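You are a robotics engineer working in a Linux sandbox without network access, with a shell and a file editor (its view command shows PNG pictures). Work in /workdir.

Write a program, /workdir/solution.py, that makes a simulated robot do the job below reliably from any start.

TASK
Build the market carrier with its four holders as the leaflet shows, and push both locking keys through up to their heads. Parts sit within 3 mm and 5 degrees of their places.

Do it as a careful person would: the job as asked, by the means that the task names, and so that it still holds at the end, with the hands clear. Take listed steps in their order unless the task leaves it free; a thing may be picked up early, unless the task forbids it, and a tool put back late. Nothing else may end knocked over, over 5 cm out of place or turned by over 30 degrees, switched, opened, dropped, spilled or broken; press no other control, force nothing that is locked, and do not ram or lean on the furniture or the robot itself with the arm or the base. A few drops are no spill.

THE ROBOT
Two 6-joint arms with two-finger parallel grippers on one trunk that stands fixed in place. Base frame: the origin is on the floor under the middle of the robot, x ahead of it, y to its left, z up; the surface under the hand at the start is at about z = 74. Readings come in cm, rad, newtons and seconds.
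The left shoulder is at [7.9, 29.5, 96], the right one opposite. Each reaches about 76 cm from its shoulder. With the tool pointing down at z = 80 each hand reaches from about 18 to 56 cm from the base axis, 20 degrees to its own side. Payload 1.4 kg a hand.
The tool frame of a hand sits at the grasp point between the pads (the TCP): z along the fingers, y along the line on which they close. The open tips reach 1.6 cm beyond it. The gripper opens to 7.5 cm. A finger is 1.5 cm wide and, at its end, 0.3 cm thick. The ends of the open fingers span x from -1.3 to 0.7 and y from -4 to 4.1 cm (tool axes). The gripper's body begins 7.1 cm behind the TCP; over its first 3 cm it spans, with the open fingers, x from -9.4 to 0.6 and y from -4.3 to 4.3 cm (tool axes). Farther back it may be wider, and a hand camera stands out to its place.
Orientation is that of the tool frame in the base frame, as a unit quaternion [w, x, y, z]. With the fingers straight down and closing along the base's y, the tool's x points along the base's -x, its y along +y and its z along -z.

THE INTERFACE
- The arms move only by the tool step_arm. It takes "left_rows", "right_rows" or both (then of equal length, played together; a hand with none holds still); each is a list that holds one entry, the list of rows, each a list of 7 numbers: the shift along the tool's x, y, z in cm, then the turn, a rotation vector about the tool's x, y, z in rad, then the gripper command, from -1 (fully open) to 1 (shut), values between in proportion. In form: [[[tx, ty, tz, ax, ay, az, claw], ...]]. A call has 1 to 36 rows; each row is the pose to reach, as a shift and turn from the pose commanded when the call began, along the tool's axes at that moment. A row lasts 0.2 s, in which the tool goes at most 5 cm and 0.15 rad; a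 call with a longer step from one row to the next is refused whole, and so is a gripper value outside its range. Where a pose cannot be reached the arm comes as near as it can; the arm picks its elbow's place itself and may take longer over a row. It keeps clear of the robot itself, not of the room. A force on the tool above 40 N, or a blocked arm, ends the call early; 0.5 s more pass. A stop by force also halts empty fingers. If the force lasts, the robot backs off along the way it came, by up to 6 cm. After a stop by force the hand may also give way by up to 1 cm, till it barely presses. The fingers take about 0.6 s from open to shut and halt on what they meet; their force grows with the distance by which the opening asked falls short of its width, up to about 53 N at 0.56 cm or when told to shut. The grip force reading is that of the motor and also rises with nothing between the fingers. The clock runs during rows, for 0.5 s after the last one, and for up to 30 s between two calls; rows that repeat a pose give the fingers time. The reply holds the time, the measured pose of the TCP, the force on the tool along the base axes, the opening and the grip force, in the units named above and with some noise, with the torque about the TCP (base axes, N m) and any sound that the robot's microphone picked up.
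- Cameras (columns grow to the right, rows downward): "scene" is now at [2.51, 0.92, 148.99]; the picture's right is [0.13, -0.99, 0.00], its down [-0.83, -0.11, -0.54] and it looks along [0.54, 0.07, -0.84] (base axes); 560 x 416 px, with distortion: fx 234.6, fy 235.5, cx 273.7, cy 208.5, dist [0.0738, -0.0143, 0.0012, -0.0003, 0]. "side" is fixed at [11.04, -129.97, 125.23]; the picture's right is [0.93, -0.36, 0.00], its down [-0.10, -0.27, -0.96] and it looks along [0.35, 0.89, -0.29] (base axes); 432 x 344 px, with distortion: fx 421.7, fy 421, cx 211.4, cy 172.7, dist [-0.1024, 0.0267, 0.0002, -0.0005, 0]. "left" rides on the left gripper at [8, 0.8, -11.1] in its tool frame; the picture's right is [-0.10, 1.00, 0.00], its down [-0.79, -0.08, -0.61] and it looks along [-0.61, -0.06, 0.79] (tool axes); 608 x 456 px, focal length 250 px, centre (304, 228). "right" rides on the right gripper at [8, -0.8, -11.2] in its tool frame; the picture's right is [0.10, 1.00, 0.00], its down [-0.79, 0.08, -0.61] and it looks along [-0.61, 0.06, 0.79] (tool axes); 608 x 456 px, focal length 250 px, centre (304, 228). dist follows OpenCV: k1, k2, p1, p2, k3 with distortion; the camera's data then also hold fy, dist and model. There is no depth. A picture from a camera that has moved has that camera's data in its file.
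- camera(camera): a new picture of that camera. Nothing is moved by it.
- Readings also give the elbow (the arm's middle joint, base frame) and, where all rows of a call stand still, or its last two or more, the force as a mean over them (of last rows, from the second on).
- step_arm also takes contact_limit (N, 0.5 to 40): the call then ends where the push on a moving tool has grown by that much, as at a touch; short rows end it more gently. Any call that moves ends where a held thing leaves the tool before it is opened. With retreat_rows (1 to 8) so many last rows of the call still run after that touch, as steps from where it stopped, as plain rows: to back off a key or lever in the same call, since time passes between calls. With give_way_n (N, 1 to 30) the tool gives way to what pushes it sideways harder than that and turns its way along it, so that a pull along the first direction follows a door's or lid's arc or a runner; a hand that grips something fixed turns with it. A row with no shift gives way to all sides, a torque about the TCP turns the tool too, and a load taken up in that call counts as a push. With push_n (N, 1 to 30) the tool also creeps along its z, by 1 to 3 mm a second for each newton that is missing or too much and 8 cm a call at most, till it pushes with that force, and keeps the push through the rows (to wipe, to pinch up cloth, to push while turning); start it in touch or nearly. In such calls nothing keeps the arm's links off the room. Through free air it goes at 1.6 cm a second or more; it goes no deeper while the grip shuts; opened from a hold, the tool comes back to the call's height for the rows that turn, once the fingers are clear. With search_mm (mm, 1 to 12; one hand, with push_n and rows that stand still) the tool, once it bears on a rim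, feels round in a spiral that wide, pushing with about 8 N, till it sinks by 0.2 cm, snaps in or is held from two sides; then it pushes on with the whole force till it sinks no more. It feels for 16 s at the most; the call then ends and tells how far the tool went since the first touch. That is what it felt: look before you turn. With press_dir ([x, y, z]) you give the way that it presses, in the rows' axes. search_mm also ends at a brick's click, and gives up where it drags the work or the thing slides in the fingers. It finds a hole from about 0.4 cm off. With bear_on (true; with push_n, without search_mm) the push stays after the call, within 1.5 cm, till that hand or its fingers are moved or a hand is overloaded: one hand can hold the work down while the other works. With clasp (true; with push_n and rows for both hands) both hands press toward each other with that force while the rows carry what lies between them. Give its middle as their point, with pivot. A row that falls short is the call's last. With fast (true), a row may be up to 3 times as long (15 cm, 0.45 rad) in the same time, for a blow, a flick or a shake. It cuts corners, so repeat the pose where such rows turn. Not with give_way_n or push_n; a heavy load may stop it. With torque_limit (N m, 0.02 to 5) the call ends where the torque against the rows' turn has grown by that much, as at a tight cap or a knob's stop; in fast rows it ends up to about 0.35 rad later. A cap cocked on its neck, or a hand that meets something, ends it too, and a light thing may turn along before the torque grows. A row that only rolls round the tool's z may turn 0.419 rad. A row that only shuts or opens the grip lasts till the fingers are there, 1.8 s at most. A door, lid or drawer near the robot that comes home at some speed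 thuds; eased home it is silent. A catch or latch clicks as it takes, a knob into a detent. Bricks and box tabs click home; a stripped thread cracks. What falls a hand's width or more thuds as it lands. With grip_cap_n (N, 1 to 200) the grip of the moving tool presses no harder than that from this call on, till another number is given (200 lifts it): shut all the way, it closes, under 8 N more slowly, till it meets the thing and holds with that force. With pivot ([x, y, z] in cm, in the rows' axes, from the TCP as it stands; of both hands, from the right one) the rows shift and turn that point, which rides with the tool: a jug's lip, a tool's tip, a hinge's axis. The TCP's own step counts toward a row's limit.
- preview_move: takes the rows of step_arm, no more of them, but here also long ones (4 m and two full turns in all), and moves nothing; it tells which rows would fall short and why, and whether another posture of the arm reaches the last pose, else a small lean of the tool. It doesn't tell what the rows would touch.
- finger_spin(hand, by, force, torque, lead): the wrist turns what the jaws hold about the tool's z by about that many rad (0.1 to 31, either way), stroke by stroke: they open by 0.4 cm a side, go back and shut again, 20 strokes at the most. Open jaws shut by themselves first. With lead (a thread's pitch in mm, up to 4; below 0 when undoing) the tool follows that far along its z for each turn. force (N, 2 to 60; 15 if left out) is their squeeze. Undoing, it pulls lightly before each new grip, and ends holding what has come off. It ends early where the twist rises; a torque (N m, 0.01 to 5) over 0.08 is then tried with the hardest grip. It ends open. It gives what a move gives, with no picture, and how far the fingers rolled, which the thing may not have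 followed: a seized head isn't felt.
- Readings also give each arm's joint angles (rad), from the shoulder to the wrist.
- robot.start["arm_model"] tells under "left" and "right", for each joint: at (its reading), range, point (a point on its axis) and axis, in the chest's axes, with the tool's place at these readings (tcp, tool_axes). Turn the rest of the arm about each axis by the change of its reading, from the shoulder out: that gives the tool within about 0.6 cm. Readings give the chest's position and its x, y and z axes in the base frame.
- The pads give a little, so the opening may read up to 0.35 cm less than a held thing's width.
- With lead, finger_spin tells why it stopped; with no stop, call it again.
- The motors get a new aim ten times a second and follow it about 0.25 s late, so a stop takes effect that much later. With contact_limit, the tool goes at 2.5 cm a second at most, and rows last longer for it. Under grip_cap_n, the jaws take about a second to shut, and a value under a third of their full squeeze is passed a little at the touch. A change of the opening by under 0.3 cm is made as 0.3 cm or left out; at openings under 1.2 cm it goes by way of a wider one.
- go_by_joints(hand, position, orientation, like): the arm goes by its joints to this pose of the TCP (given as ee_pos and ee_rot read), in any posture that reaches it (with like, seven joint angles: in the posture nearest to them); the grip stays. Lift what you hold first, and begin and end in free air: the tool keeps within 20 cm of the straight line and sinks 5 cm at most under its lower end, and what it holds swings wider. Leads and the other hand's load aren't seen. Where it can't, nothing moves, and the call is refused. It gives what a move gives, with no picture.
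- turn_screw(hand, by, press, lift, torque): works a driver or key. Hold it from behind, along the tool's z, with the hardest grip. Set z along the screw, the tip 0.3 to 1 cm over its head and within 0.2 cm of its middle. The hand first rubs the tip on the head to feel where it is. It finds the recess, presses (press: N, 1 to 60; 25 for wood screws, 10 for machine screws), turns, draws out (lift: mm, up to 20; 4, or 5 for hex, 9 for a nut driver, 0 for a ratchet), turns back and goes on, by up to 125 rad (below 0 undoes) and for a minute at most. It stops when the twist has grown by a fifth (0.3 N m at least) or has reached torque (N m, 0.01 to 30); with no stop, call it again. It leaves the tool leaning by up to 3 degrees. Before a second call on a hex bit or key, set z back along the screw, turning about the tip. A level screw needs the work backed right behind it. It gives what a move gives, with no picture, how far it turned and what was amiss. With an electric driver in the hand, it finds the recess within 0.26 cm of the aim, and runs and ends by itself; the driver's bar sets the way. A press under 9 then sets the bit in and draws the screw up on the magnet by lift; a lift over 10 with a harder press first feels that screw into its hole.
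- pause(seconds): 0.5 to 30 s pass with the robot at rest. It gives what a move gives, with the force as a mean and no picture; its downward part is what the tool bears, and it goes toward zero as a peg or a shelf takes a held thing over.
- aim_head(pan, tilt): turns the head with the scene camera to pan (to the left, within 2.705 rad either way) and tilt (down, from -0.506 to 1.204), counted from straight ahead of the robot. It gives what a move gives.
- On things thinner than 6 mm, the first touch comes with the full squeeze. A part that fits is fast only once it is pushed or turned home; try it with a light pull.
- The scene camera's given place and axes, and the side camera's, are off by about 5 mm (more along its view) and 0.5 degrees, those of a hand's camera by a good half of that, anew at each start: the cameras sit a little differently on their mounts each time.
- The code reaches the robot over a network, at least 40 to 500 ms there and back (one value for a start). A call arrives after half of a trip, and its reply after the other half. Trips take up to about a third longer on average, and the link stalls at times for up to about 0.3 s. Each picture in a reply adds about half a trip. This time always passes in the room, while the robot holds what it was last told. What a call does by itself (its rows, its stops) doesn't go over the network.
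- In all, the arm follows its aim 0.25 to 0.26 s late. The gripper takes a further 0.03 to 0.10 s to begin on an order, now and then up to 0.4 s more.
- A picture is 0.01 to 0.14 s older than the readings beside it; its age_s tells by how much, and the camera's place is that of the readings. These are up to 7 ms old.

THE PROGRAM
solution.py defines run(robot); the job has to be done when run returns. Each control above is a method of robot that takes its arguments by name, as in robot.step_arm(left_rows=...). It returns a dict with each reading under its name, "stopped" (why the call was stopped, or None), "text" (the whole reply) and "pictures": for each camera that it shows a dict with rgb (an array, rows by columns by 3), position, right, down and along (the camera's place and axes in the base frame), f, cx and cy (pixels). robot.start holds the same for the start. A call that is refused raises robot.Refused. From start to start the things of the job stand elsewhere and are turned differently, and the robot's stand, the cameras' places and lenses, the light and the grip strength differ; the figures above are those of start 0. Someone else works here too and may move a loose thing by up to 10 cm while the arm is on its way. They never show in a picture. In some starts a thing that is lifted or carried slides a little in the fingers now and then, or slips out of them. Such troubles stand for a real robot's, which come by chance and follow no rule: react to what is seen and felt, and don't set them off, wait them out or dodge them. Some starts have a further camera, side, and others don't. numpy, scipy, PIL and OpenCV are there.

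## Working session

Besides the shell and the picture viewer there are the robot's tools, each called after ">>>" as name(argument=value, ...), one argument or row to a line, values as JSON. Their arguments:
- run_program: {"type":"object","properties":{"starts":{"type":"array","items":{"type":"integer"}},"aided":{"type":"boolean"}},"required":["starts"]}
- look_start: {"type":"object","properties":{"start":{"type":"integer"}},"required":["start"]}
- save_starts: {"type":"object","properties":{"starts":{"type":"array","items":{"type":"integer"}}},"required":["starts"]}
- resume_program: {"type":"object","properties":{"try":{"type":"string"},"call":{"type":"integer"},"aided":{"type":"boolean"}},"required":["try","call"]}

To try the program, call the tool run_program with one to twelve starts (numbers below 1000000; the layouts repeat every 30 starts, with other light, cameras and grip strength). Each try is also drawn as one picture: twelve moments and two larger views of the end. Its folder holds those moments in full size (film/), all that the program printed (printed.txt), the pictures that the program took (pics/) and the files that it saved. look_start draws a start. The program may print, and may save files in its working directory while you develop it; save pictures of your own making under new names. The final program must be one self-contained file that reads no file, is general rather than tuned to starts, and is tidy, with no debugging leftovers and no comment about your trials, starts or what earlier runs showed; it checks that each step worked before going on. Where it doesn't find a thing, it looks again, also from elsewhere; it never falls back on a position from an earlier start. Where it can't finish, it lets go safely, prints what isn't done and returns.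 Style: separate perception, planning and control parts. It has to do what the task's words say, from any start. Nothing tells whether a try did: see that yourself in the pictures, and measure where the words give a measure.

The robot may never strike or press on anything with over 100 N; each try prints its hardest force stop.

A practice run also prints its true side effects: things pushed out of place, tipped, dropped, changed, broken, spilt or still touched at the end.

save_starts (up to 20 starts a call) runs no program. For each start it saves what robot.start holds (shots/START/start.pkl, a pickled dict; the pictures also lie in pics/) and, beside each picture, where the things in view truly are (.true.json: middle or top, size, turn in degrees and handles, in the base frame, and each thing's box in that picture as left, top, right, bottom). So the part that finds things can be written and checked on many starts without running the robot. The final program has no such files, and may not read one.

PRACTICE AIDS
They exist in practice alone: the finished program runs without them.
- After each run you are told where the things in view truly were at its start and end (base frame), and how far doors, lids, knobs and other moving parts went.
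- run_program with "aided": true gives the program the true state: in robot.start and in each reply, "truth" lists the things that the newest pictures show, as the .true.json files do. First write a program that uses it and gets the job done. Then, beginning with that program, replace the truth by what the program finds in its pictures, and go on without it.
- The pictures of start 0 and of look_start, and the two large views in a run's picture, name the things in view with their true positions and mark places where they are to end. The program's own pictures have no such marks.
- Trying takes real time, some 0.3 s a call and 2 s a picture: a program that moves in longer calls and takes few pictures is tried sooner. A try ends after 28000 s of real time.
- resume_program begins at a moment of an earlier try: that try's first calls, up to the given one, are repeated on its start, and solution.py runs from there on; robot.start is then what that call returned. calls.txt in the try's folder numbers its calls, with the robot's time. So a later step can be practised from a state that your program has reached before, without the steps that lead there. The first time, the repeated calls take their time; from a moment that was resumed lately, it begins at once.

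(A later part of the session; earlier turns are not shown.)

```bash
cd /workdir && cat src/g1_handling.py src/g2_fitting.py src/e1b_seats.py
```

```text
# ======================================================================================
# The job: taking parts and setting them down
# ======================================================================================

IN_HAND = np.array([0.15, 0.03, 0.15, 0.02, 0.03, 0.02])
STAND_OFF = 12.0


class Handler(Explorer):
    """Handles one thing at a time; hold tells how, for as long as it is in a hand."""

    hold = None

    def tool_for(self, thing, T):
        return T @ inverse(thing.local)

    def fingers_hold(self, hold):
        return abs(self.arms[hold.hand].gap - hold.width + 0.13) < 0.45

    def watch(self, hold, *others):
        """Look at a held thing, which may have slid in the fingers; with these other cameras too."""
        thing = hold.thing
        for spreads in (SLIP, 25 * SLIP):
            if not self.fingers_hold(hold):
                raise Trouble(f"the {thing.name} has left the fingers")
            self.scene.loosen(thing, spreads, self.scene.pads(hold.hand))
            pictures = [self.look(camera) for camera in (hold.hand, *others)]
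            if any(thing in p.fits for p in pictures) or not any(thing in p.misses for p in pictures):
                return pictures
        raise Trouble(f"the {thing.name} can't be seen in the fingers")

    def reach(self, hold):
        """Bring the open hand round the thing by sight."""
        thing, hand, arm = hold.thing, hold.hand, self.arms[hold.hand]

        def target(away=EYE):
            return away @ hold.tool(self.scene.pose(thing))

        self.park_both()
        arm.opening = hold.gap
        for short in (STAND_OFF, 0.0):
            self.go(hand, arm.model.solve(target(hold.coming)), short)
            if thing.parent is None:
                self.scene.loosen(thing, lying(0.2, 0.2 / thing.shape.radius))
            if thing in self.look(hand).misses and (thing.missed or not short):
                self.find_again(thing)
                raise Trouble(f"the {thing.name} was not where it had been")
        for away, rounds in ((hold.coming, 3), (EYE, 2)):
            arm.glide(target(away))
            arm.settle(target(away), apply(target(away), PAD_MIDDLE), 0.15, rounds=rounds)

    def draw_off(self, hold, gap, way=None):
        """Open the fingers and take them clear of the thing."""
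        arm = self.arms[hold.hand]
        arm.set_opening(gap)
        arm.glide((hold.coming if way is None else way) @ arm.tool())

    def grip(self, hold):
        self.reach(hold)
        self.arms[hold.hand].set_opening(0)
        if not self.fingers_hold(hold):
            self.draw_off(hold, hold.gap)
            self.scene.loosen(hold.thing, lying(0.5, 0.5 / hold.thing.shape.radius))
            raise Trouble(f"the fingers missed the {hold.thing.name}")

    def pick(self, hold):
        thing, arm = hold.thing, self.arms[hold.hand]
        by_its_hole = thing.shape is KEY and thing.parent is self.floor
        self.grip(hold)
        self.scene.put(thing, hold.hand, arm.tool() @ inverse(hold.grasp), IN_HAND, self.scene.pads(hold.hand))
        self.hold = hold
        if by_its_hole:
            arm.glide(self.tool_for(thing, self.scene.pose(thing) @ shift(-3)), step=0.3)
        arm.glide(shift(z=LIFT) @ arm.tool())
        self.watch(hold)

    def carry(self, hold, target):
        """Bring the held thing to the pose that target() gives, with a look on the way."""
        for short in (STAND_OFF, 0.0):
            self.go(hold.hand, self.arms[hold.hand].model.solve(self.tool_for(hold.thing, target())), short)
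            if self.floor in self.watch(hold)[0].misses and self.floor in self.look("scene").misses:
                self.find_again(self.floor)

    def let_go(self, hold, parent, T, spreads):
        """Leave the held thing, which stays at about T."""
        thing, gap = hold.thing, opening(hold.width, LEAVING_PLAY)
        way = self.planner.retreat(hold.hand, thing, self.scene.pose(thing), inverse(thing.local), gap)
        self.arms[hold.hand].relax()
        self.scene.put(thing, parent, T, spreads, T)
        self.hold = None
        self.draw_off(hold, gap, way)

    def set_down(self, hold, spot):
        thing, arm = hold.thing, self.arms[hold.hand]
        self.carry(hold, lambda: shift(z=LIFT) @ spot)
        above = self.tool_for(thing, shift(z=0.5) @ spot)
        arm.glide(above)
        arm.settle(above, spot[:3, 3], 0.1, thing.shape.radius, 3)
        arm.glide(shift(z=-0.7) @ above, step=0.3)
        self.let_go(hold, None, spot, np.full(6, 0.02) + lying(0.2, 0.03))
        if thing in self.look(hold.hand).misses:
            self.find_again(thing)

    def slide_floor(self, goal):
        """Pinch the floor between a socket and its edge, and draw it over the table."""
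        floor, here = self.floor, self.scene.pose(self.floor)
        costs = {hand: self.planner.rate(hand, floor, blend(here, goal, np.linspace(0, 1, 4)), TAKING_PLAY)[None] for hand in SIDE}
        hold = self.planner.hold(floor, costs, [goal])
        if hold is None:
            raise Trouble("no way to draw the carrier floor nearer")
        self.grip(hold)
        arm, way = self.arms[hold.hand], goal @ inverse(here)
        start = arm.tool()
        tools = lines([start, way @ start], 0.5)
        try:
            arm.bear(tools, tools[:, :3, 3], np.outer(np.minimum(np.arange(len(tools)), 3), unit(way[:3, 3])))
        finally:
            arm.relax()
            self.scene.put(floor, None, FLOOR.at_rest(arm.tool() @ inverse(start) @ self.scene.pose(floor), TABLE_TOP), lying(0.3, 0.03))
            self.draw_off(hold, hold.gap)
        if floor not in self.look(hold.hand).fits:
            self.find_again(floor)
# ======================================================================================
# The job: fitting a part into its seat
# ======================================================================================

SEATED = np.array([0.04, 0.04, 0.03, 0.008, 0.008, 0.008])


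class Fitter(Handler):
    seats = ()

    def planned_pose(self, seat):
        return self.scene.pose(self.floor) @ seat.place

    def seat_pose(self, seat):
        """The seat as it has swayed with its bearers."""
        T, sways = self.planned_pose(seat), []
        for bearer in seat.bearers:
            planned = self.planned_pose(bearer)
            point = np.clip(apply(inverse(planned), T[:3, 3]), bearer.shape.low, bearer.shape.high)
            sways.append(apply(self.scene.pose(bearer.thing), point) - apply(planned, point))
        return shift(*np.mean(sways, 0)) @ T if sways else T

    def expect_sway(self):
        """The handle yields to the lightest touch, and stands up again by itself."""
        for seat in self.seats:
            if seat.thing and seat.shape in SWAY:
                T = self.planned_pose(seat) @ shift(*-seat.inward * seat.short)
                self.scene.put(seat.thing, self.floor, T, SWAY[seat.shape], T)

    def offset(self, thing, seat):
        return inverse(self.seat_pose(seat)) @ self.scene.pose(thing)

    def short_of(self, thing, seat, goal=EYE):
        """How far the thing's outermost corner is short of a pose in its seat; infinite where it is beside that."""
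        offset, corners = self.offset(thing, seat), cuboid(*np.c_[thing.shape.low, thing.shape.high][:2], [0])
        if np.linalg.norm(np.cross(offset[:3, 3] - goal[:3, 3], seat.inward)) > 0.5:
            return np.inf
        return ((apply(goal, corners) - apply(offset, corners)) @ seat.inward).max()

    def post_lookout(self, hold, T):
        """Bring the free hand's camera to where it sees the held thing at T. Returns the camera that now does."""
        hand = OTHER[hold.hand]
        self.arms[hand].opening = 0
        for q in self.planner.lookouts(hold, T)[:3]:
            with contextlib.suppress(Trouble):
                self.go(hand, q)
                return hand
        return "scene"

    def line_up(self, hold, seat, stop, lookout):
        """Bring the held thing to the start of its way in, by sight."""
        thing, arm = hold.thing, self.arms[hold.hand]
        arm.glide(self.tool_for(thing, self.seat_pose(seat) @ stop.pose))
        for _ in range(3):
            self.watch(hold, lookout)
            goal, before = self.seat_pose(seat) @ stop.pose, arm.q
            arm.settle(self.tool_for(thing, goal), apply(goal, stop.point), lever=seat.lever)
            if travel(before, arm.q) < 1.0:
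                break

    def work_in(self, hold, seat, stops, lookout):
        """Take the held thing along the stops. Returns whether it got to the last."""
        poses, forces, points = sampled(stops)
        T = self.seat_pose(seat)
        self.arms[hold.hand].bear(self.tool_for(hold.thing, T @ poses), [apply(T @ P, p) for P, p in zip(poses, points)],
                                  forces @ T[:3, :3].T)
        self.scene.loosen(self.floor, lying(0.05, 0.004))
        self.scene.loosen(hold.thing, SLIP, self.scene.pads(hold.hand))
        self.expect_sway()
        self.watch(hold, lookout)
        return self.short_of(hold.thing, seat, stops[-1].pose) < stops[-1].slack

    def wiggle(self, hold, seat, lookout):
        """Press the thing in while a sideways push goes round and round, ever stronger."""
        here = self.offset(hold.thing, seat)
        stops = [Stop(here)]
        for angle in np.arange(16) * np.pi / 3:
            aside = np.array([np.cos(angle), np.sin(angle), 0]) * min(1.0, 0.4 + angle / 12)
            stops.append(Stop(shift(*0.25 * aside - 0.1 * UP) @ blend(here, shift(z=here[2, 3]), 0.7), 2.5 * aside - 3 * UP))
        return self.work_in(hold, seat, stops + [Stop(EYE, -5 * UP, slack=HOME_SLACK)], lookout)

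    def go_in(self, hold, seat, way, lookout):
        self.line_up(hold, seat, way[0], lookout)
        checks = [0] + [i for i, stop in enumerate(way) if stop.slack]
        if all(self.work_in(hold, seat, way[first:last + 1], lookout) for first, last in zip(checks, checks[1:])):
            return True
        return not seat.bearers and any(self.wiggle(hold, seat, lookout) for _ in range(2))

    def draw_out(self, hold, seat):
        """Take the held thing straight back till it is clear of the seat, however that has swayed."""
        thing, arm, T = hold.thing, self.arms[hold.hand], self.planned_pose(seat)
        arm.relax()
        inward, here = T[:3, :3] @ seat.inward, self.scene.pose(thing)
        way = (here[:3, 3] - T[:3, 3]) @ inward + seat.depth + (1.7 if seat.shape is KEY else 1.2)
        arm.glide(self.tool_for(thing, shift(*-inward * way) @ here), step=0.3)
        self.expect_sway()

    def leave_in(self, hold, seat, lookout):
        """Set the handle upright if it has swayed, let go, and see that the thing has stayed."""
        thing, arm = hold.thing, self.arms[hold.hand]
        short = max(self.short_of(thing, seat), 0) if seat.shape is KEY else 0.0
        T = self.planned_pose(seat) @ shift(*-seat.inward * short)
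        if seat.bearers:
            arm.relax()
            arm.glide(shift(*(T - self.scene.pose(thing))[:2, 3]) @ arm.tool(), step=0.2)
        self.let_go(hold, self.floor, T, SEATED)
        seat.thing, seat.short = thing, short
        self.expect_sway()
        self.check(seat, [self.look(camera) for camera in (hold.hand, lookout)])

    def check(self, seat, pictures):
        """Empty the seat again unless the pictures show its part in it."""
        thing = seat.thing
        seen = any(thing in p.fits for p in pictures)
        short = self.short_of(thing, seat) if seen or not any(thing in p.misses for p in pictures) else np.inf
        if short > (seat.depth - 0.25 if seat.shape is KEY else 0.3):
            seat.thing, seat.short = None, 0.0
            if not seen:
                self.find_again(thing)
            raise Trouble(f"the {thing.name} has not stayed in its seat")
        if seat.shape is KEY:
            seat.short = max(short, 0)

    def insert(self, hold, seat):
        thing, arm = hold.thing, self.arms[hold.hand]
        self.carry(hold, lambda: self.seat_pose(seat) @ seat.approach)
        lookout = self.post_lookout(hold, self.seat_pose(seat) @ seat.mouth)
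        self.watch(hold, lookout)
        ways = self.planner.ranked_ways(hold, seat, self.seat_pose(seat))
        for way in itertools.islice(itertools.cycle(ways), 10 if seat.bearers else 4):
            try:
                done = self.go_in(hold, seat, way, lookout)
            except Trouble:
                self.draw_out(hold, seat)
                raise
            if done:
                return self.leave_in(hold, seat, lookout)
            self.draw_out(hold, seat)
        arm.glide(self.tool_for(thing, self.seat_pose(seat) @ seat.approach))
        raise Trouble(f"the {thing.name} won't go into its seat")

    def squeeze_home(self, seat):
        """Press a started key home between two fingers, one on its head and one behind the tenon."""
        gap, T = opening(SQUEEZE_WIDTH + seat.short, TAKING_PLAY), self.seat_pose(seat)
        hold = self.planner.squeeze(seat.thing, T @ shift(-seat.short / 2), gap)
        self.reach(hold)
        arm = self.arms[hold.hand]
        start = arm.tool()
        try:
            for share in (0.4, 0.7, 1.0):
                arm.opening = gap + share * (SQUEEZE_WIDTH - 0.5 - gap)
                arm.glide(shift(*T[:3, 0] * share * seat.short / 2) @ start, step=0.15)
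            arm.set_opening(0)
            seat.short = np.clip(arm.gap + 0.15 - SQUEEZE_WIDTH, 0, seat.short)
        finally:
            self.draw_off(hold, opening(max(arm.gap, SQUEEZE_WIDTH), TAKING_PLAY))
            self.expect_sway()
        self.check(seat, [self.look(hold.hand)])
# ======================================================================================
# Planning: the leaflet's steps, and each part's way into its seat
# ======================================================================================

HOME_SLACK = 0.22
SQUEEZE_WIDTH = 3.35


@dataclasses.dataclass
class Stop:
    """A pose on a part's way into its seat, the force with which it bears there, and its point that does.

    Where a slack is given, the part is looked at and may be no farther short of the pose than that.
    """

    pose: np.ndarray
    force: tuple = (0, 0, 0)
    point: tuple = (0, 0, 0)
    slack: float = 0.0


def sampled(stops, step=0.2):
    """Poses, forces and points a row apart along the stops."""
    poses, forces, points = [], [], []
    for a, b in zip(stops, stops[1:]):
        distance, angle = separation(a.pose, b.pose)
        count = int(max(distance / step, 15 * angle / step, np.linalg.norm(np.subtract(b.force, a.force)) / 1.2)) + 1
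        poses += list(blend(a.pose, b.pose, np.arange(1, count + 1) / count))
        forces += list(np.linspace(a.force, b.force, count + 1)[1:])
        points += list(np.linspace(a.point, b.point, count + 1)[1:])
    return np.array(poses), np.array(forces), np.array(points)


class Seat:
    """A part's place in the floor's frame. Its ways in are given in the frame of that place.

    The part engages over the depth. From the approach it goes to the first stop of a way, where it is
    lined up by sight, and then along the way to its last pose. A turn counts there like a shift at the lever's end.
    A seat on other parts, its bearers, sways with them. Thing is the part in it, and short how far from home.
    """

    HOVER, inward, last = 0.4, -UP, EYE

    def __init__(self, shape, place, depth, approach, lever=3.0, bearers=()):
        self.shape, self.place, self.depth, self.lever, self.bearers = shape, place, depth, lever, bearers
        self.approach = shift(*approach)
        self.mouth = shift(*-self.inward * (depth + self.HOVER))
        self.thing, self.short = None, 0.0

    def ways(self):
        return [[Stop(self.mouth), Stop(EYE), Stop(EYE, 4 * self.inward, slack=HOME_SLACK)]]


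class Tenons(Seat):
    """The bar's seat. It goes down only once both tenons have entered."""

    def ways(self):
        first, *rest = super().ways()[0]
        return [[first, Stop(shift(z=self.depth - 1.1), self.inward, slack=0.6), *rest]]


class Keyhole(Seat):
    """A key's seat. The uprights yield to a push, so this way only starts the key in its hole."""

    inward, last = X_AXIS, shift(-1.2, 0, 0.03)

    def ways(self):
        tip = (self.depth, 0, 0.4)
        return [[Stop(shift(z=0.12) @ self.mouth, point=tip), Stop(shift(-2.3, 0, 0.08), point=tip),
                 Stop(self.last, (2, 0, -0.5), tip, slack=1.3)]]


class Socket(Seat):
    """A close fit with sharp edges, for a peg of these half sizes.

    The peg dips one corner into the hole, slides till that corner meets the walls, and is set upright.
    """

    def __init__(self, shape, place, depth, approach, half, tilts, insets, pushes, corners=CORNERS, **others):
        super().__init__(shape, place, depth, approach, **others)
        self.half, self.tilts, self.insets = np.array(half), np.radians(tilts), np.array(insets)
        self.pushes, self.corners = np.array(pushes), np.array(corners)

    def way(self, signs):
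        corner = np.r_[self.half * signs, 0]
        low = self.depth - ((2 * self.half - self.insets) * np.sin(self.tilts)).min() - 0.15

        def stop(share, aside, height, push, down, slack=0.0):
            about_y, about_x = share * self.tilts * signs
            lean = shift(*corner + (*aside * signs, height)) @ turn(1, about_y) @ turn(0, -about_x) @ shift(*-corner)
            return Stop(lean, (*push * self.pushes * signs, -down), share * corner, slack)

        return [stop(1, -self.insets, self.depth + self.HOVER, 0, 0), stop(1, -self.insets, low, 0, 0),
                stop(1, -self.insets, low, 0, 2), stop(1, 0.1, low - 0.1, 1, 2), stop(0.5, 0.1, low / 2 - 0.1, 1, 2),
                stop(0, 0.1, 0, 0.7, 3), stop(0, 0, 0, 0, 5, HOME_SLACK)]

    def ways(self):
        return [self.way(signs) for signs in self.corners]


BAR_LEVEL = 19.58
BAR_TOP = BAR_LEVEL + 1.6
CARRIER_BULK = [span(-10.5, 10.5, -9.1, 9.1, 0, 17.6), span(-14.3, 14.3, -2.3, 2.3, 0, 23.3), *FLOOR.boxes]

# Spreads by which the parts of the handle may have swayed after a touch.
SWAY = {UPRIGHT: np.array([0.01, 0.01, 0.01, 0.006, 0.027, 0.004]), BAR: np.array([0.55, 0.12, 0.03, 0.006, 0.003, 0.006]),
        KEY: np.array([0.55, 0.12, 0.03, 0.006, 0.006, 0.01]), CARD: np.array([0.55, 0.12, 0.03, 0.01, 0.003, 0.006])}


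def leaflet_seats(far):
    """The seats in the leaflet's order; far is the side of the floor's y that lies away from the robot."""
    quarters = [(i, j * far) for j in (1, -1) for i in (-1, 1)]
    ends = [EYE, HALF_TURN]
    blocks = [Socket(BLOCK, shift(i * SEAT_U, j * SEAT_V, 0.8), 1.0, (0, 0, 3), (1.5, 1.5), (6, 6), (0.4, 0.4), (2, 2))
              for i, j in quarters]
    dividers = [Socket(LONG, shift(0, k * far * GROOVE_V, 1.0), 0.8, (0, 0, 4.5), (10.6, 0.375), (3.5, 12), (0.4, 0.33),
                       (3, 1.5), lever=8) for k in (1, 0, -1)]
    cross = Seat(CROSS, turn(2, np.pi / 2, (0, 0, FLOOR_TOP)), 4.0, (0, 0, 6), lever=8)
    holders = [Seat(HOLDER, shift(i * SEAT_U, j * SEAT_V, FLOOR_TOP), 2.2, (i * 0.7, j * 0.7, 6)) for i, j in quarters]
    uprights = [Socket(UPRIGHT, end @ shift(MORTISE_U, 0, 0.58), 1.22, (1.8, 0, 3), (0.7, 1.5), (8, 5), (0.4, 0.4), (2, 2),
                       [(1, -1), (1, 1)]) for end in ends]
    bar = Tenons(BAR, shift(z=BAR_LEVEL), 3.7, (0, 0, 6), lever=10, bearers=uprights)
    keys = [Keyhole(KEY, end @ shift(MORTISE_U - 0.7, 0, BAR_TOP + 0.03), 2.85, (-4.5, 0, 2), bearers=[upright])
            for end, upright in zip(ends, uprights)]
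    card = Socket(CARD, ends[int(far < 0)] @ shift(z=BAR_TOP - 1), 1.0, (0, 0, 3), (3.0, 0.1), (10, 20),
                  (0.35, 0.13), (1.5, 1), bearers=[bar])
    return [*blocks, *dividers, cross, *holders, *uprights, bar, *keys, card]
```

```bash
cd /workdir && cat src/e2_planner.py
```

```text
# ======================================================================================
# Planning: where to look from, how to hold a part, and where to put it by
# ======================================================================================

PARKED = np.array([0, -0.6, 1.9, 0.7, np.pi / 2, 0])
TAKING_PLAY, LEAVING_PLAY, LIFT = 1.5, 0.9, 3.5
TWISTS = (0.0, -0.2, 0.2, -0.4, 0.4)
WORKPLACE, FORECOURT = 45.0, 19.5


@dataclasses.dataclass
class Hold:
    """How a hand takes a thing: the grasp on the thing's twin, the fingers' gap, and the shift that the hand comes from."""

    thing: Thing
    hand: str
    twin: np.ndarray
    grasp: np.ndarray
    width: float
    gap: float
    cost: float
    coming: np.ndarray

    def tool(self, T):
        """The tool's pose for the thing at T."""
        return T @ self.twin @ self.grasp


def opening(width, play):
    return float(np.clip(width + play, 1.3, FULL_GAP))


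def twisted(tools, angle):
    """Tool poses turned about the plumb line through their pads."""
    pads = turn(2, np.zeros(tools.shape[:-2]), apply(tools, PAD_MIDDLE))
    return pads @ turn(2, angle) @ inverse(pads) @ tools


def surroundings(middle):
    """The table with this middle, and the walls and the shelf that stand just beyond its edges."""
    (near, right), (far, left) = middle - TABLE_HALF, middle + TABLE_HALF
    return [span(near, far, right, left, 60, TABLE_TOP), span(-40, far + 20, left + 1, left + 20, 0, 200),
            span(far + 1, far + 20, right, left, 0, 200), span(middle[0] - 9, far, right - 30, right - 3, 0, 200)]


def moved_boxes(T, boxes):
    return [(T @ box, half) for box, half in boxes]


def timed(space, path, short=0.0):
    """Postures along the path till so short of its end, one to a row: slow at the ends, at corners and where it is tight."""
    q = np.vstack([path[0]] + [between(a, b, 0.5)[1:] for a, b in zip(path, path[1:])])
    q = q[:max(2, np.flatnonzero(travel(q, q[-1]) >= short).max(initial=0) + 1)]
    along = np.r_[0, np.cumsum(travel(q[:-1], q[1:]))]
    speed = np.interp(along, along[::4], np.clip(0.7 + 1.2 * space.gaps(q[::4]), 1.0, 5.0))
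    for corner in path:
        speed[travel(q, corner).argmin()] = 1.5
    speed[[0, -1]] = 1.0
    speed = np.sqrt((speed ** 2 + 2.0 * np.abs(along[:, None] - along)).min(1))
    time = np.r_[0, np.cumsum(np.diff(along) / speed[1:])]
    rows = np.linspace(0, time[-1], int(time[-1]) + 2)[1:]
    return np.transpose([np.interp(rows, time, column) for column in q.T])


class Planner:
    def __init__(self, scene, lenses):
        self.scene, self.lenses, self.rng = scene, lenses, np.random.default_rng(2)
        self.room = [span(14, 110, -70, 70, 60, TABLE_TOP), span(0, 110, 48, 70, 0, 200), span(35, 110, -70, -49, 0, 200)]
        self.unexplored = [span(14, 110, -70, 70, 60, 100.5)]
        self.supposed, self.ignored = [], []
        self.shunned = {hand: [] for hand in SIDE}

    @contextlib.contextmanager
    def supposing(self, boxes=(), without=()):
        """Plan as if these boxes were there, and these things were not."""
        before = self.supposed, self.ignored
        self.supposed, self.ignored = [*before[0], *boxes], [*before[1], *without]
        try:
            yield
        finally:
            self.supposed, self.ignored = before

    def boxes(self, without=()):
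        """The room, and the things that aren't in a hand or left out."""
        things = [t for t in self.scene.known() if t not in (*without, *self.ignored) and t.parent not in SIDE]
        return self.room + self.unexplored + self.supposed + [
            box for thing in things for box in moved_boxes(self.scene.pose(thing), thing.shape.boxes)]

    def space(self, hand, gap, without=(), other_q=None):
        """The room for one arm and its load, with the other arm as it stands or at other_q."""
        other = OTHER[hand]
        links = self.scene.arms[other].links(self.scene.postures[other][0] if other_q is None else other_q)
        robot = TRUNK + [box for link, boxes in zip(links, LIMB_BOXES) for box in moved_boxes(link, boxes)]
        load, beside = self.scene.held(hand), self.scene.held(other)
        if beside is not None and beside not in without:
            robot += moved_boxes(links[3] @ beside.local, beside.shape.boxes)
        spheres = load and np.c_[apply(load.local, load.shape.spheres[:, :3]), load.shape.spheres[:, 3]]
        return Space(self.scene.arms[hand], self.boxes(without), robot, gap, spheres)

    def viewpoints(self, hand, target, side, distance, scatter, strictness=4.0):
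        """Clear postures whose camera sees the target from about that side and distance, the best first."""
        count, model = 1500, self.scene.arms[hand]
        sides = unit(unit(side) + scatter * self.rng.normal(size=(count, 3)))
        distances = distance * self.rng.uniform(0.85, 1.3, count)
        rays = unit(self.rng.uniform((-0.45, -0.55, 1), (0.45, -0.25, 1), (count, 3)))
        aiming = unit(rays - sides) * np.pi
        cameras = (from_vector(np.c_[target + sides * distances[:, None], aiming])
                   @ from_vector(np.c_[0 * rays, rays * self.rng.uniform(-np.pi, np.pi, (count, 1))]))
        q = model.solve(cameras @ inverse(model.seat()))
        margins = limit_margin(q)
        costs = strictness * (1 - sides @ unit(side)) + distances / distance - np.minimum(margins, 0.4)
        chosen = np.flatnonzero(margins > 0.12)
        chosen = chosen[np.argsort(costs[chosen])[:300]]
        if not len(chosen):
            return q[:0]
        gaps = self.space(hand, self.scene.postures[hand][2]).gaps(q[chosen], 2.5)
        costs = costs[chosen] - 0.3 * gaps + travel(q[chosen], self.scene.postures[hand][0]) / 300
        return q[chosen[np.argsort(costs)[gaps[np.argsort(costs)] > 1.5]]]

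    def rate(self, hand, thing, poses, play, wanted=None, twist=0.0):
        """The cost of each grasp for taking the thing through these poses, with the fingers opened by play at the first."""
        options = grasps(thing.shape)
        costs = np.full(len(options.costs), np.inf)
        if wanted is not None and not wanted.any():
            return costs
        tools = twisted(np.array(poses)[:, None] @ options.poses, twist)
        tools[:, [] if wanted is None else ~wanted] = np.nan
        q = self.scene.arms[hand].solve(tools)
        margins = limit_margin(q).min(0)
        usable = margins > 0.08
        for width in np.unique(options.widths[usable]):
            chosen = np.flatnonzero(usable & (options.widths == width))
            gaps = self.space(hand, opening(width, play), [thing], PARKED).gaps(q[0, chosen], 1.5, False)
            shut = self.space(hand, width, [thing], PARKED)
            for row in q[1:]:
                gaps[gaps > 0.12] = np.minimum(gaps[gaps > 0.12], shut.gaps(row[chosen[gaps > 0.12]], 1.5, False))
            chosen, gaps = chosen[gaps > 0.12], gaps[gaps > 0.12]
            costs[chosen] = 0.15 / gaps + 0.12 / margins[chosen]
        for T in self.shunned[hand]:
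            costs += 2 * (np.abs((tools - T) * (5, 5, 5, 1)).max((2, 3)) < 2).any(0)
        return costs

    def retreat(self, hand, thing, T, grasp, gap, twist=0.0):
        """A straight shift that takes the open hand clear of the thing at T, or None."""
        tool, model = T @ grasp, self.scene.arms[hand]
        space, spheres = self.space(hand, gap, [thing], PARKED), hand_spheres(gap)
        own = Obstacles(moved_boxes(T, thing.shape.boxes))
        back, up = -tool[:3, 2], unit(UP - tool[:3, 1] * tool[2, 1])
        tool = twisted(tool, twist)
        for direction in (back, unit(back + up), up):
            shifts = turn(2, np.zeros(20), np.outer(np.arange(1, 21) * 0.5, direction))
            around = space.gaps(model.solve(shifts @ tool), 1.5, False)
            free = np.flatnonzero(np.minimum(own.gaps(shifts @ tool, spheres), around + 0.3) > 1.0)
            if len(free) and around[:free[0]].min(initial=1) > 0.1:
                passing = apply(inverse(T) @ shifts[:free[0] + 1] @ tool, spheres[:, :3])
                if all((thing.shape.distance(points) - spheres[:, 3]).min() > 0.05 for points in passing):
                    return shifts[free[0]]
        return None

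    def taking(self, hand, thing, T, wanted=None, twists=TWISTS[:1]):
        """Costs of the grasps (columns) for lifting the thing from T, for each twist and twin (rows).

        With a twist the fingers come askew, and turn the thing into line as they shut.
        """
        return np.array([10 * abs(twist) + self.rate(hand, thing, [T @ twin, shift(z=LIFT) @ T @ twin],
                                                     TAKING_PLAY + 6 * abs(twist), wanted, twist)
                         for twist in twists for twin in thing.shape.twins])

    def any_taking(self, thing):
        """Costs {hand: table} for lifting the thing from where it is, askew if there is no other way; or None."""
        for twists in (TWISTS[:1], TWISTS):
            costs = {hand: self.taking(hand, thing, self.scene.pose(thing), None, twists) + grasps(thing.shape).costs for hand in SIDE}
            if self.hold(thing, costs, []):
                return costs
        return None

    def giving(self, hand, thing, seat, T):
        """Costs of the grasps for fitting the thing into the seat at T."""
        return (self.rate(hand, thing, [T @ seat.last, T @ seat.mouth, T @ seat.approach], LEAVING_PLAY)
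                + grasps(thing.shape).costs)

    def hold(self, thing, costs, goals):
        """The cheapest of the grasps {hand: costs} that the hand can come to and go from, or None."""
        options, T = grasps(thing.shape), self.scene.pose(thing)
        ranked = sorted((cost, hand, *index) for hand, table in costs.items()
                        for index, cost in np.ndenumerate(table) if cost < np.inf)
        for cost, hand, row, i in ranked[:25]:
            twist, twin = list(itertools.product(TWISTS, thing.shape.twins))[row]
            grasp, width = options.poses[i], options.widths[i]
            gap = opening(width, TAKING_PLAY + 6 * abs(twist))
            coming = self.retreat(hand, thing, T @ twin, grasp, gap, twist)
            if coming is not None and all(
                    self.retreat(hand, thing, goal, grasp, opening(width, LEAVING_PLAY)) is not None for goal in goals):
                twin = inverse(T) @ twisted(T @ twin @ grasp, twist) @ inverse(grasp)
                return Hold(thing, hand, twin, grasp, width, gap, cost, coming)
        return None

    def direct(self, thing, T, give):
        """A hold that takes the thing from where it is to T by one of the given grasps, or None."""
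        here = self.scene.pose(thing)
        return self.hold(thing, {hand: costs + self.taking(hand, thing, here, costs < np.inf)
                                 for hand, costs in give.items()}, [T])

    def can_take(self, thing):
        return self.any_taking(thing) is not None

    def spots(self, thing, rests):
        """Poses at which the thing could rest on the table, well clear of all else; many lie square to the robot."""
        count, shape = 8000, thing.shape
        places = np.c_[self.rng.uniform((23, -50), (58, 50), (count, 2)), np.full(count, TABLE_TOP)]
        headings = self.rng.integers(4, size=count) * np.pi / 2 + self.rng.normal(size=count) * self.rng.choice((0.05, 1), count)
        poses = turn(2, headings, places) @ self.rng.choice([rest @ twin for rest in rests for twin in shape.twins], count)
        table, half = self.room[0]
        corners = (apply(poses, cuboid(*np.c_[shape.low, shape.high])) - table[:3, 3])[..., :2]
        poses[:, :2, 3] += np.maximum(1 - half[:2] - corners.min(1), 0) + np.minimum(half[:2] - 1 - corners.max(1), 0)
        gaps = Obstacles(self.boxes([thing])[1:]).gaps(poses, shape.spheres, 3.0)
        return poses[np.argsort(-gaps, kind="stable")[:(gaps > 1.3).sum()]]

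    def leaving(self, hand, thing, spot, wanted):
        """Costs of the wanted grasps for putting the thing down at the spot."""
        return self.rate(hand, thing, [spot, shift(z=LIFT) @ spot], LEAVING_PLAY, wanted)

    def by_way_of_table(self, thing, give, reserved=(), harmless=lambda: True):
        """A hold, and a spot from which one of the given grasps can take the thing on; or None.

        The spot lies outside the reserved boxes, and harmless() is true with the thing there.
        """
        take, found = self.any_taking(thing), []
        if take is None:
            return None
        with self.supposing(reserved):
            spots = self.spots(thing, thing.shape.stable)
        for spot in spots[:800]:
            costs = {hand: table + self.leaving(hand, thing, spot, table.min(0) < np.inf) for hand, table in take.items()}
            if min(table.min() for table in costs.values()) == np.inf:
                continue
            with self.supposing(reserved):
                onward = min((table + self.taking(hand, thing, spot, table < np.inf)).min() for hand, table in give.items())
            hold = self.hold(thing, costs, [spot]) if onward < np.inf else None
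            with self.supposing(moved_boxes(spot, thing.shape.boxes), [thing]):
                if hold and harmless():
                    found.append((hold.cost + 1.5 * onward, onward < 5, hold, spot))
            if sum(ready for _, ready, *_ in found) >= 8 or len(found) >= 60:
                break
        return min(found, key=lambda item: item[0])[2:] if found else None

    def resting_place(self, hold):
        """A spot at which the hand can put down what it holds, if possible so that it can be taken again."""
        thing, hand, found = hold.thing, hold.hand, []
        wanted = (grasps(thing.shape).poses == hold.grasp).all((1, 2))
        for rests in (thing.shape.stable, thing.shape.rests):
            for spot in self.spots(thing, rests)[:600]:
                cost = self.leaving(hand, thing, spot, wanted).min()
                if cost < np.inf and self.retreat(hand, thing, spot, hold.grasp, opening(hold.width, LEAVING_PLAY)) is not None:
                    found.append((cost + 2 * (spot[2, 2] < 0.9), spot))
                if len(found) >= 12:
                    break
            if found:
                return min(found, key=lambda item: item[0])[1]
        raise Trouble(f"there is no place to put the {thing.name} down")

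    def track(self, floor, goal):
        """Boxes that the floor passes through when it slides to the goal."""
        return [box for T in blend(self.scene.pose(floor), goal, np.linspace(0, 1, 5)) for box in moved_boxes(T, FLOOR.boxes)]

    def touched_by(self, boxes, things, margin):
        obstacles = Obstacles(boxes)
        return [t for t in things if obstacles.gaps(self.scene.pose(t)[None], t.shape.spheres)[0] < margin]

    def workplaces(self, floor):
        """Poses of the floor at which the arms reach all of its seats: the best, and one that leaves room before it."""
        here, others = self.scene.pose(floor), [t for t in self.scene.known() if t.parent is None and t is not floor]
        table, half = self.room[0]

        def cost(goal):
            in_way = self.touched_by(self.track(floor, goal), others, 1.5)
            return sum(100 if t.shape is RACK else 1 for t in in_way) + 0.3 * (goal[0, 3] + abs(goal[1, 3]) / 3)

        for nearest in (WORKPLACE, max(WORKPLACE, table[0, 3] - half[0] + FORECOURT)):
            if here[0, 3] > nearest + 3:
                yield min((shift(x - here[0, 3], y) @ here for x in nearest + np.arange(3)
                           for y in np.arange(-2, 3) * 0.15 * (here[0, 3] - x)), key=cost)

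    def squeeze(self, key, T, gap):
        """A hold on a started key and its tenon, as on a key that is home at T, with the fingers open by this gap."""
        tools, ranked = over_shaft(-0.275, SQUEEZE_WIDTH), []
        spaces = {hand: self.space(hand, gap, [key], PARKED) for hand in SIDE}
        for hand in SIDE:
            space = spaces[hand]
            q = space.model.solve(T @ tools)
            gaps = space.gaps(q, 1.5)
            ranked += [(0.15 / gaps[i] + 0.12 / limit_margin(q[i]) + 0.5 * abs(tools[i, 1, 2]), hand, i)
                       for i in np.flatnonzero((gaps > 0.12) & (limit_margin(q) > 0.08))]
        for cost, hand, i in sorted(ranked):
            for direction in (UP, -(T @ tools[i])[:3, 2]):
                way = np.array([shift(*direction * far) @ T @ tools[i] for far in (1, 2, 3)])
                if spaces[hand].gaps(spaces[hand].model.solve(way), 1.5).min() > 0.12:
                    return Hold(key, hand, inverse(self.scene.pose(key)) @ T, tools[i], SQUEEZE_WIDTH, gap, cost, shift(*direction * 3))
        raise Trouble(f"no way to squeeze the {key.name} home")

    def ranked_ways(self, hold, seat, T):
        """The ways into the seat at T that are in reach, the roomiest first."""
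        space, rated = self.space(hold.hand, hold.width, [hold.thing]), []
        for way in seat.ways():
            q = space.model.solve(T @ np.array([stop.pose for stop in way]) @ inverse(hold.thing.local))
            if limit_margin(q).min() > 0.04:
                rated.append((min(space.gaps(q, 1.0, False).min(), 5 * limit_margin(q).min()), way))
        if not rated:
            raise Trouble(f"the {hold.thing.name}'s seat is out of reach")
        return [way for _, way in sorted(rated, key=lambda item: -item[0])]

    def lookouts(self, hold, T):
        """Postures from which the free hand sees the held thing at T well and from another side, the best first."""
        scene, thing, hand = self.scene, hold.thing, OTHER[hold.hand]
        working = scene.arms[hold.hand].solve(T @ inverse(thing.local))
        target = apply(T, thing.shape.middle * (1, 1, 0.6))
        other_side = unit(apply(T @ inverse(thing.local), scene.arms[hold.hand].seat()[:3, 3]) - target)
        for distance in (19 + 0.5 * thing.shape.radius, 34):
            views = self.viewpoints(hand, target, (-0.5, 0.6 * SIDE[hand], 0.7), distance, 0.55, 0.0)
            views = views[self.space(hand, 0, [], working).gaps(views) > 3.0][:25]
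            if len(views):
                break
        merits = []
        for q in views:
            picture = self.lenses[hand]
            picture.postures = {hand: (q, 0.0, 0.0), hold.hand: (working, 0.0, hold.width)}
            screens = scene.screens(picture)
            seen = [len(scene.sight(picture, t, screens)) for t in (thing, scene.things[0])]
            side = unit(scene.camera(picture)[:3, 3] - target)
            merits.append(seen[0] * min(seen[1] + 20, 120) * np.linalg.norm(np.cross(side, other_side)))
        return views[np.argsort(merits)[::-1]]
```

```bash
cd /workdir && tail -50 runs/023_start9/trace.txt | cut -c1-200
```

```text
  DONE seat block tries 1 short 0.00 [51.5, 1.0, 76.4] -88.0 0 [74.8, 78.0]
REACH #103 t221 seat block [29.6 27.4 76.9] left c1.34 w4.4 [0.  0.  2.1] z [ 0. -0. -1.]
    o23l 102/113 fl 369/407 #107
    o24l 104/112 fl 171/196 #109
    at [-0.8 0.8 1.0|-0.2 -0.1 -0.4]
    o25l 104/113 fl 184/209 #114
    held [1.3 0.1 -1.0|0.2 0.4 0.4] gap 4.32
  INSERT [ 5.6 -5.   0.8] z [-0.  0. -1.]
    o26l 98/115 fl 464/499 #116 [19.9 11.2 62.9|-1.3 3.3 11.9]  
    o27l 108/115 fl 366/425 #118 [-1.5 -2.9 28.9|-0.5 0.3 0.2]  
    o28l 108/115 fl 367/425 #120 [-1.4 -3.1 29.1|-0.6 0.3 0.2]  
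    o29r 48/66 fl 322/412 #121 [-1.5 -3.2 29.0|-0.7 0.2 0.2]  
   try 1
    o30l 108/115 fl 324/361 #123 [3.6 -3.9 16.4|-5.8 -5.7 -0.3]  
    o31r 42/56 fl 304/388 #124 [3.6 -3.9 16.3|-5.8 -5.8 -0.3]  
    start #124 [3.6 -3.9 16.3|-5.8 -5.8 -0.3]  
    o32l 92/99 fl 315/373 #126 [0.0 0.3 0.2|0.1 -0.5 -0.1]  
    o33r 34/50 fl 285/371 #127 [0.1 0.2 0.3|0.0 -0.5 -0.1]  
    worked True #127 [0.1 0.2 0.3|0.0 -0.5 -0.1]  F[-4.  1.  6.]
    o34l 105/115 fl 354/412 #131 [-0.5 0.2 0.2|-0.1 -0.3 -0.1]  
    o35r 49/71 fl 308/390 #132 [-0.4 0.2 0.3|-0.0 -0.4 -0.1]  
  DONE seat block tries 1 short 0.00
REACH #132 t276 seat block [42.2 52.8 77.2] left c1.41 w4.4 [0.  0.  2.4] z [ 0.2  0.2 -1. ]
>> Mishap: no clear path for the left arm
RECOVER #134
    o36s 21/25 fl 138/159 #135
REACH #135 t288 seat block [42.2 52.8 77.2] left c1.41 w4.4 [0.  0.  2.4] z [ 0.2  0.2 -1. ]
>> Mishap: no clear path for the left arm
RECOVER #135
    o37s 22/25 fl 137/158 #136
REACH #136 t288 seat block [42.2 52.8 77.2] left c1.41 w4.4 [0.  0.  2.4] z [ 0.2  0.2 -1. ]
>> Mishap: no clear path for the left arm
RECOVER #136
    o38s 21/25 fl 139/159 #137
REACH #137 t288 seat block [42.2 52.8 77.2] left c1.41 w4.4 [0.  0.  2.4] z [ 0.2  0.2 -1. ]
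>> Mishap: no clear path for the left arm
RECOVER #137
    o39s 22/25 fl 139/159 #138
REACH #138 t288 seat block [42.2 52.8 77.2] left c1.41 w4.4 [0.  0.  2.4] z [ 0.2  0.2 -1. ]
>> Mishap: no clear path for the left arm
RECOVER #138
    o40s 21/25 fl 138/158 #139
REACH #139 t288 seat block [42.2 52.8 77.2] left c1.41 w4.4 [0.  0.  2.4] z [ 0.2  0.2 -1. ]
>> Mishap: no clear path for the left arm
RECOVER #139
    o41s 21/25 fl 137/158 #140
REACH #140 t288 seat block [42.2 52.8 77.2] left c1.41 w4.4 [0.  0.  2.4] z [ 0.2  0.2 -1. ]
>> Mishap: no clear path for the left arm
>> Not finished: no clear path for the left arm. Still to be fitted: seat block, seat block, long divider, long divider, long divider, cross divider, holder, holder, holder, holder, upright, upright, 
>> calls 140 t 287.6
```

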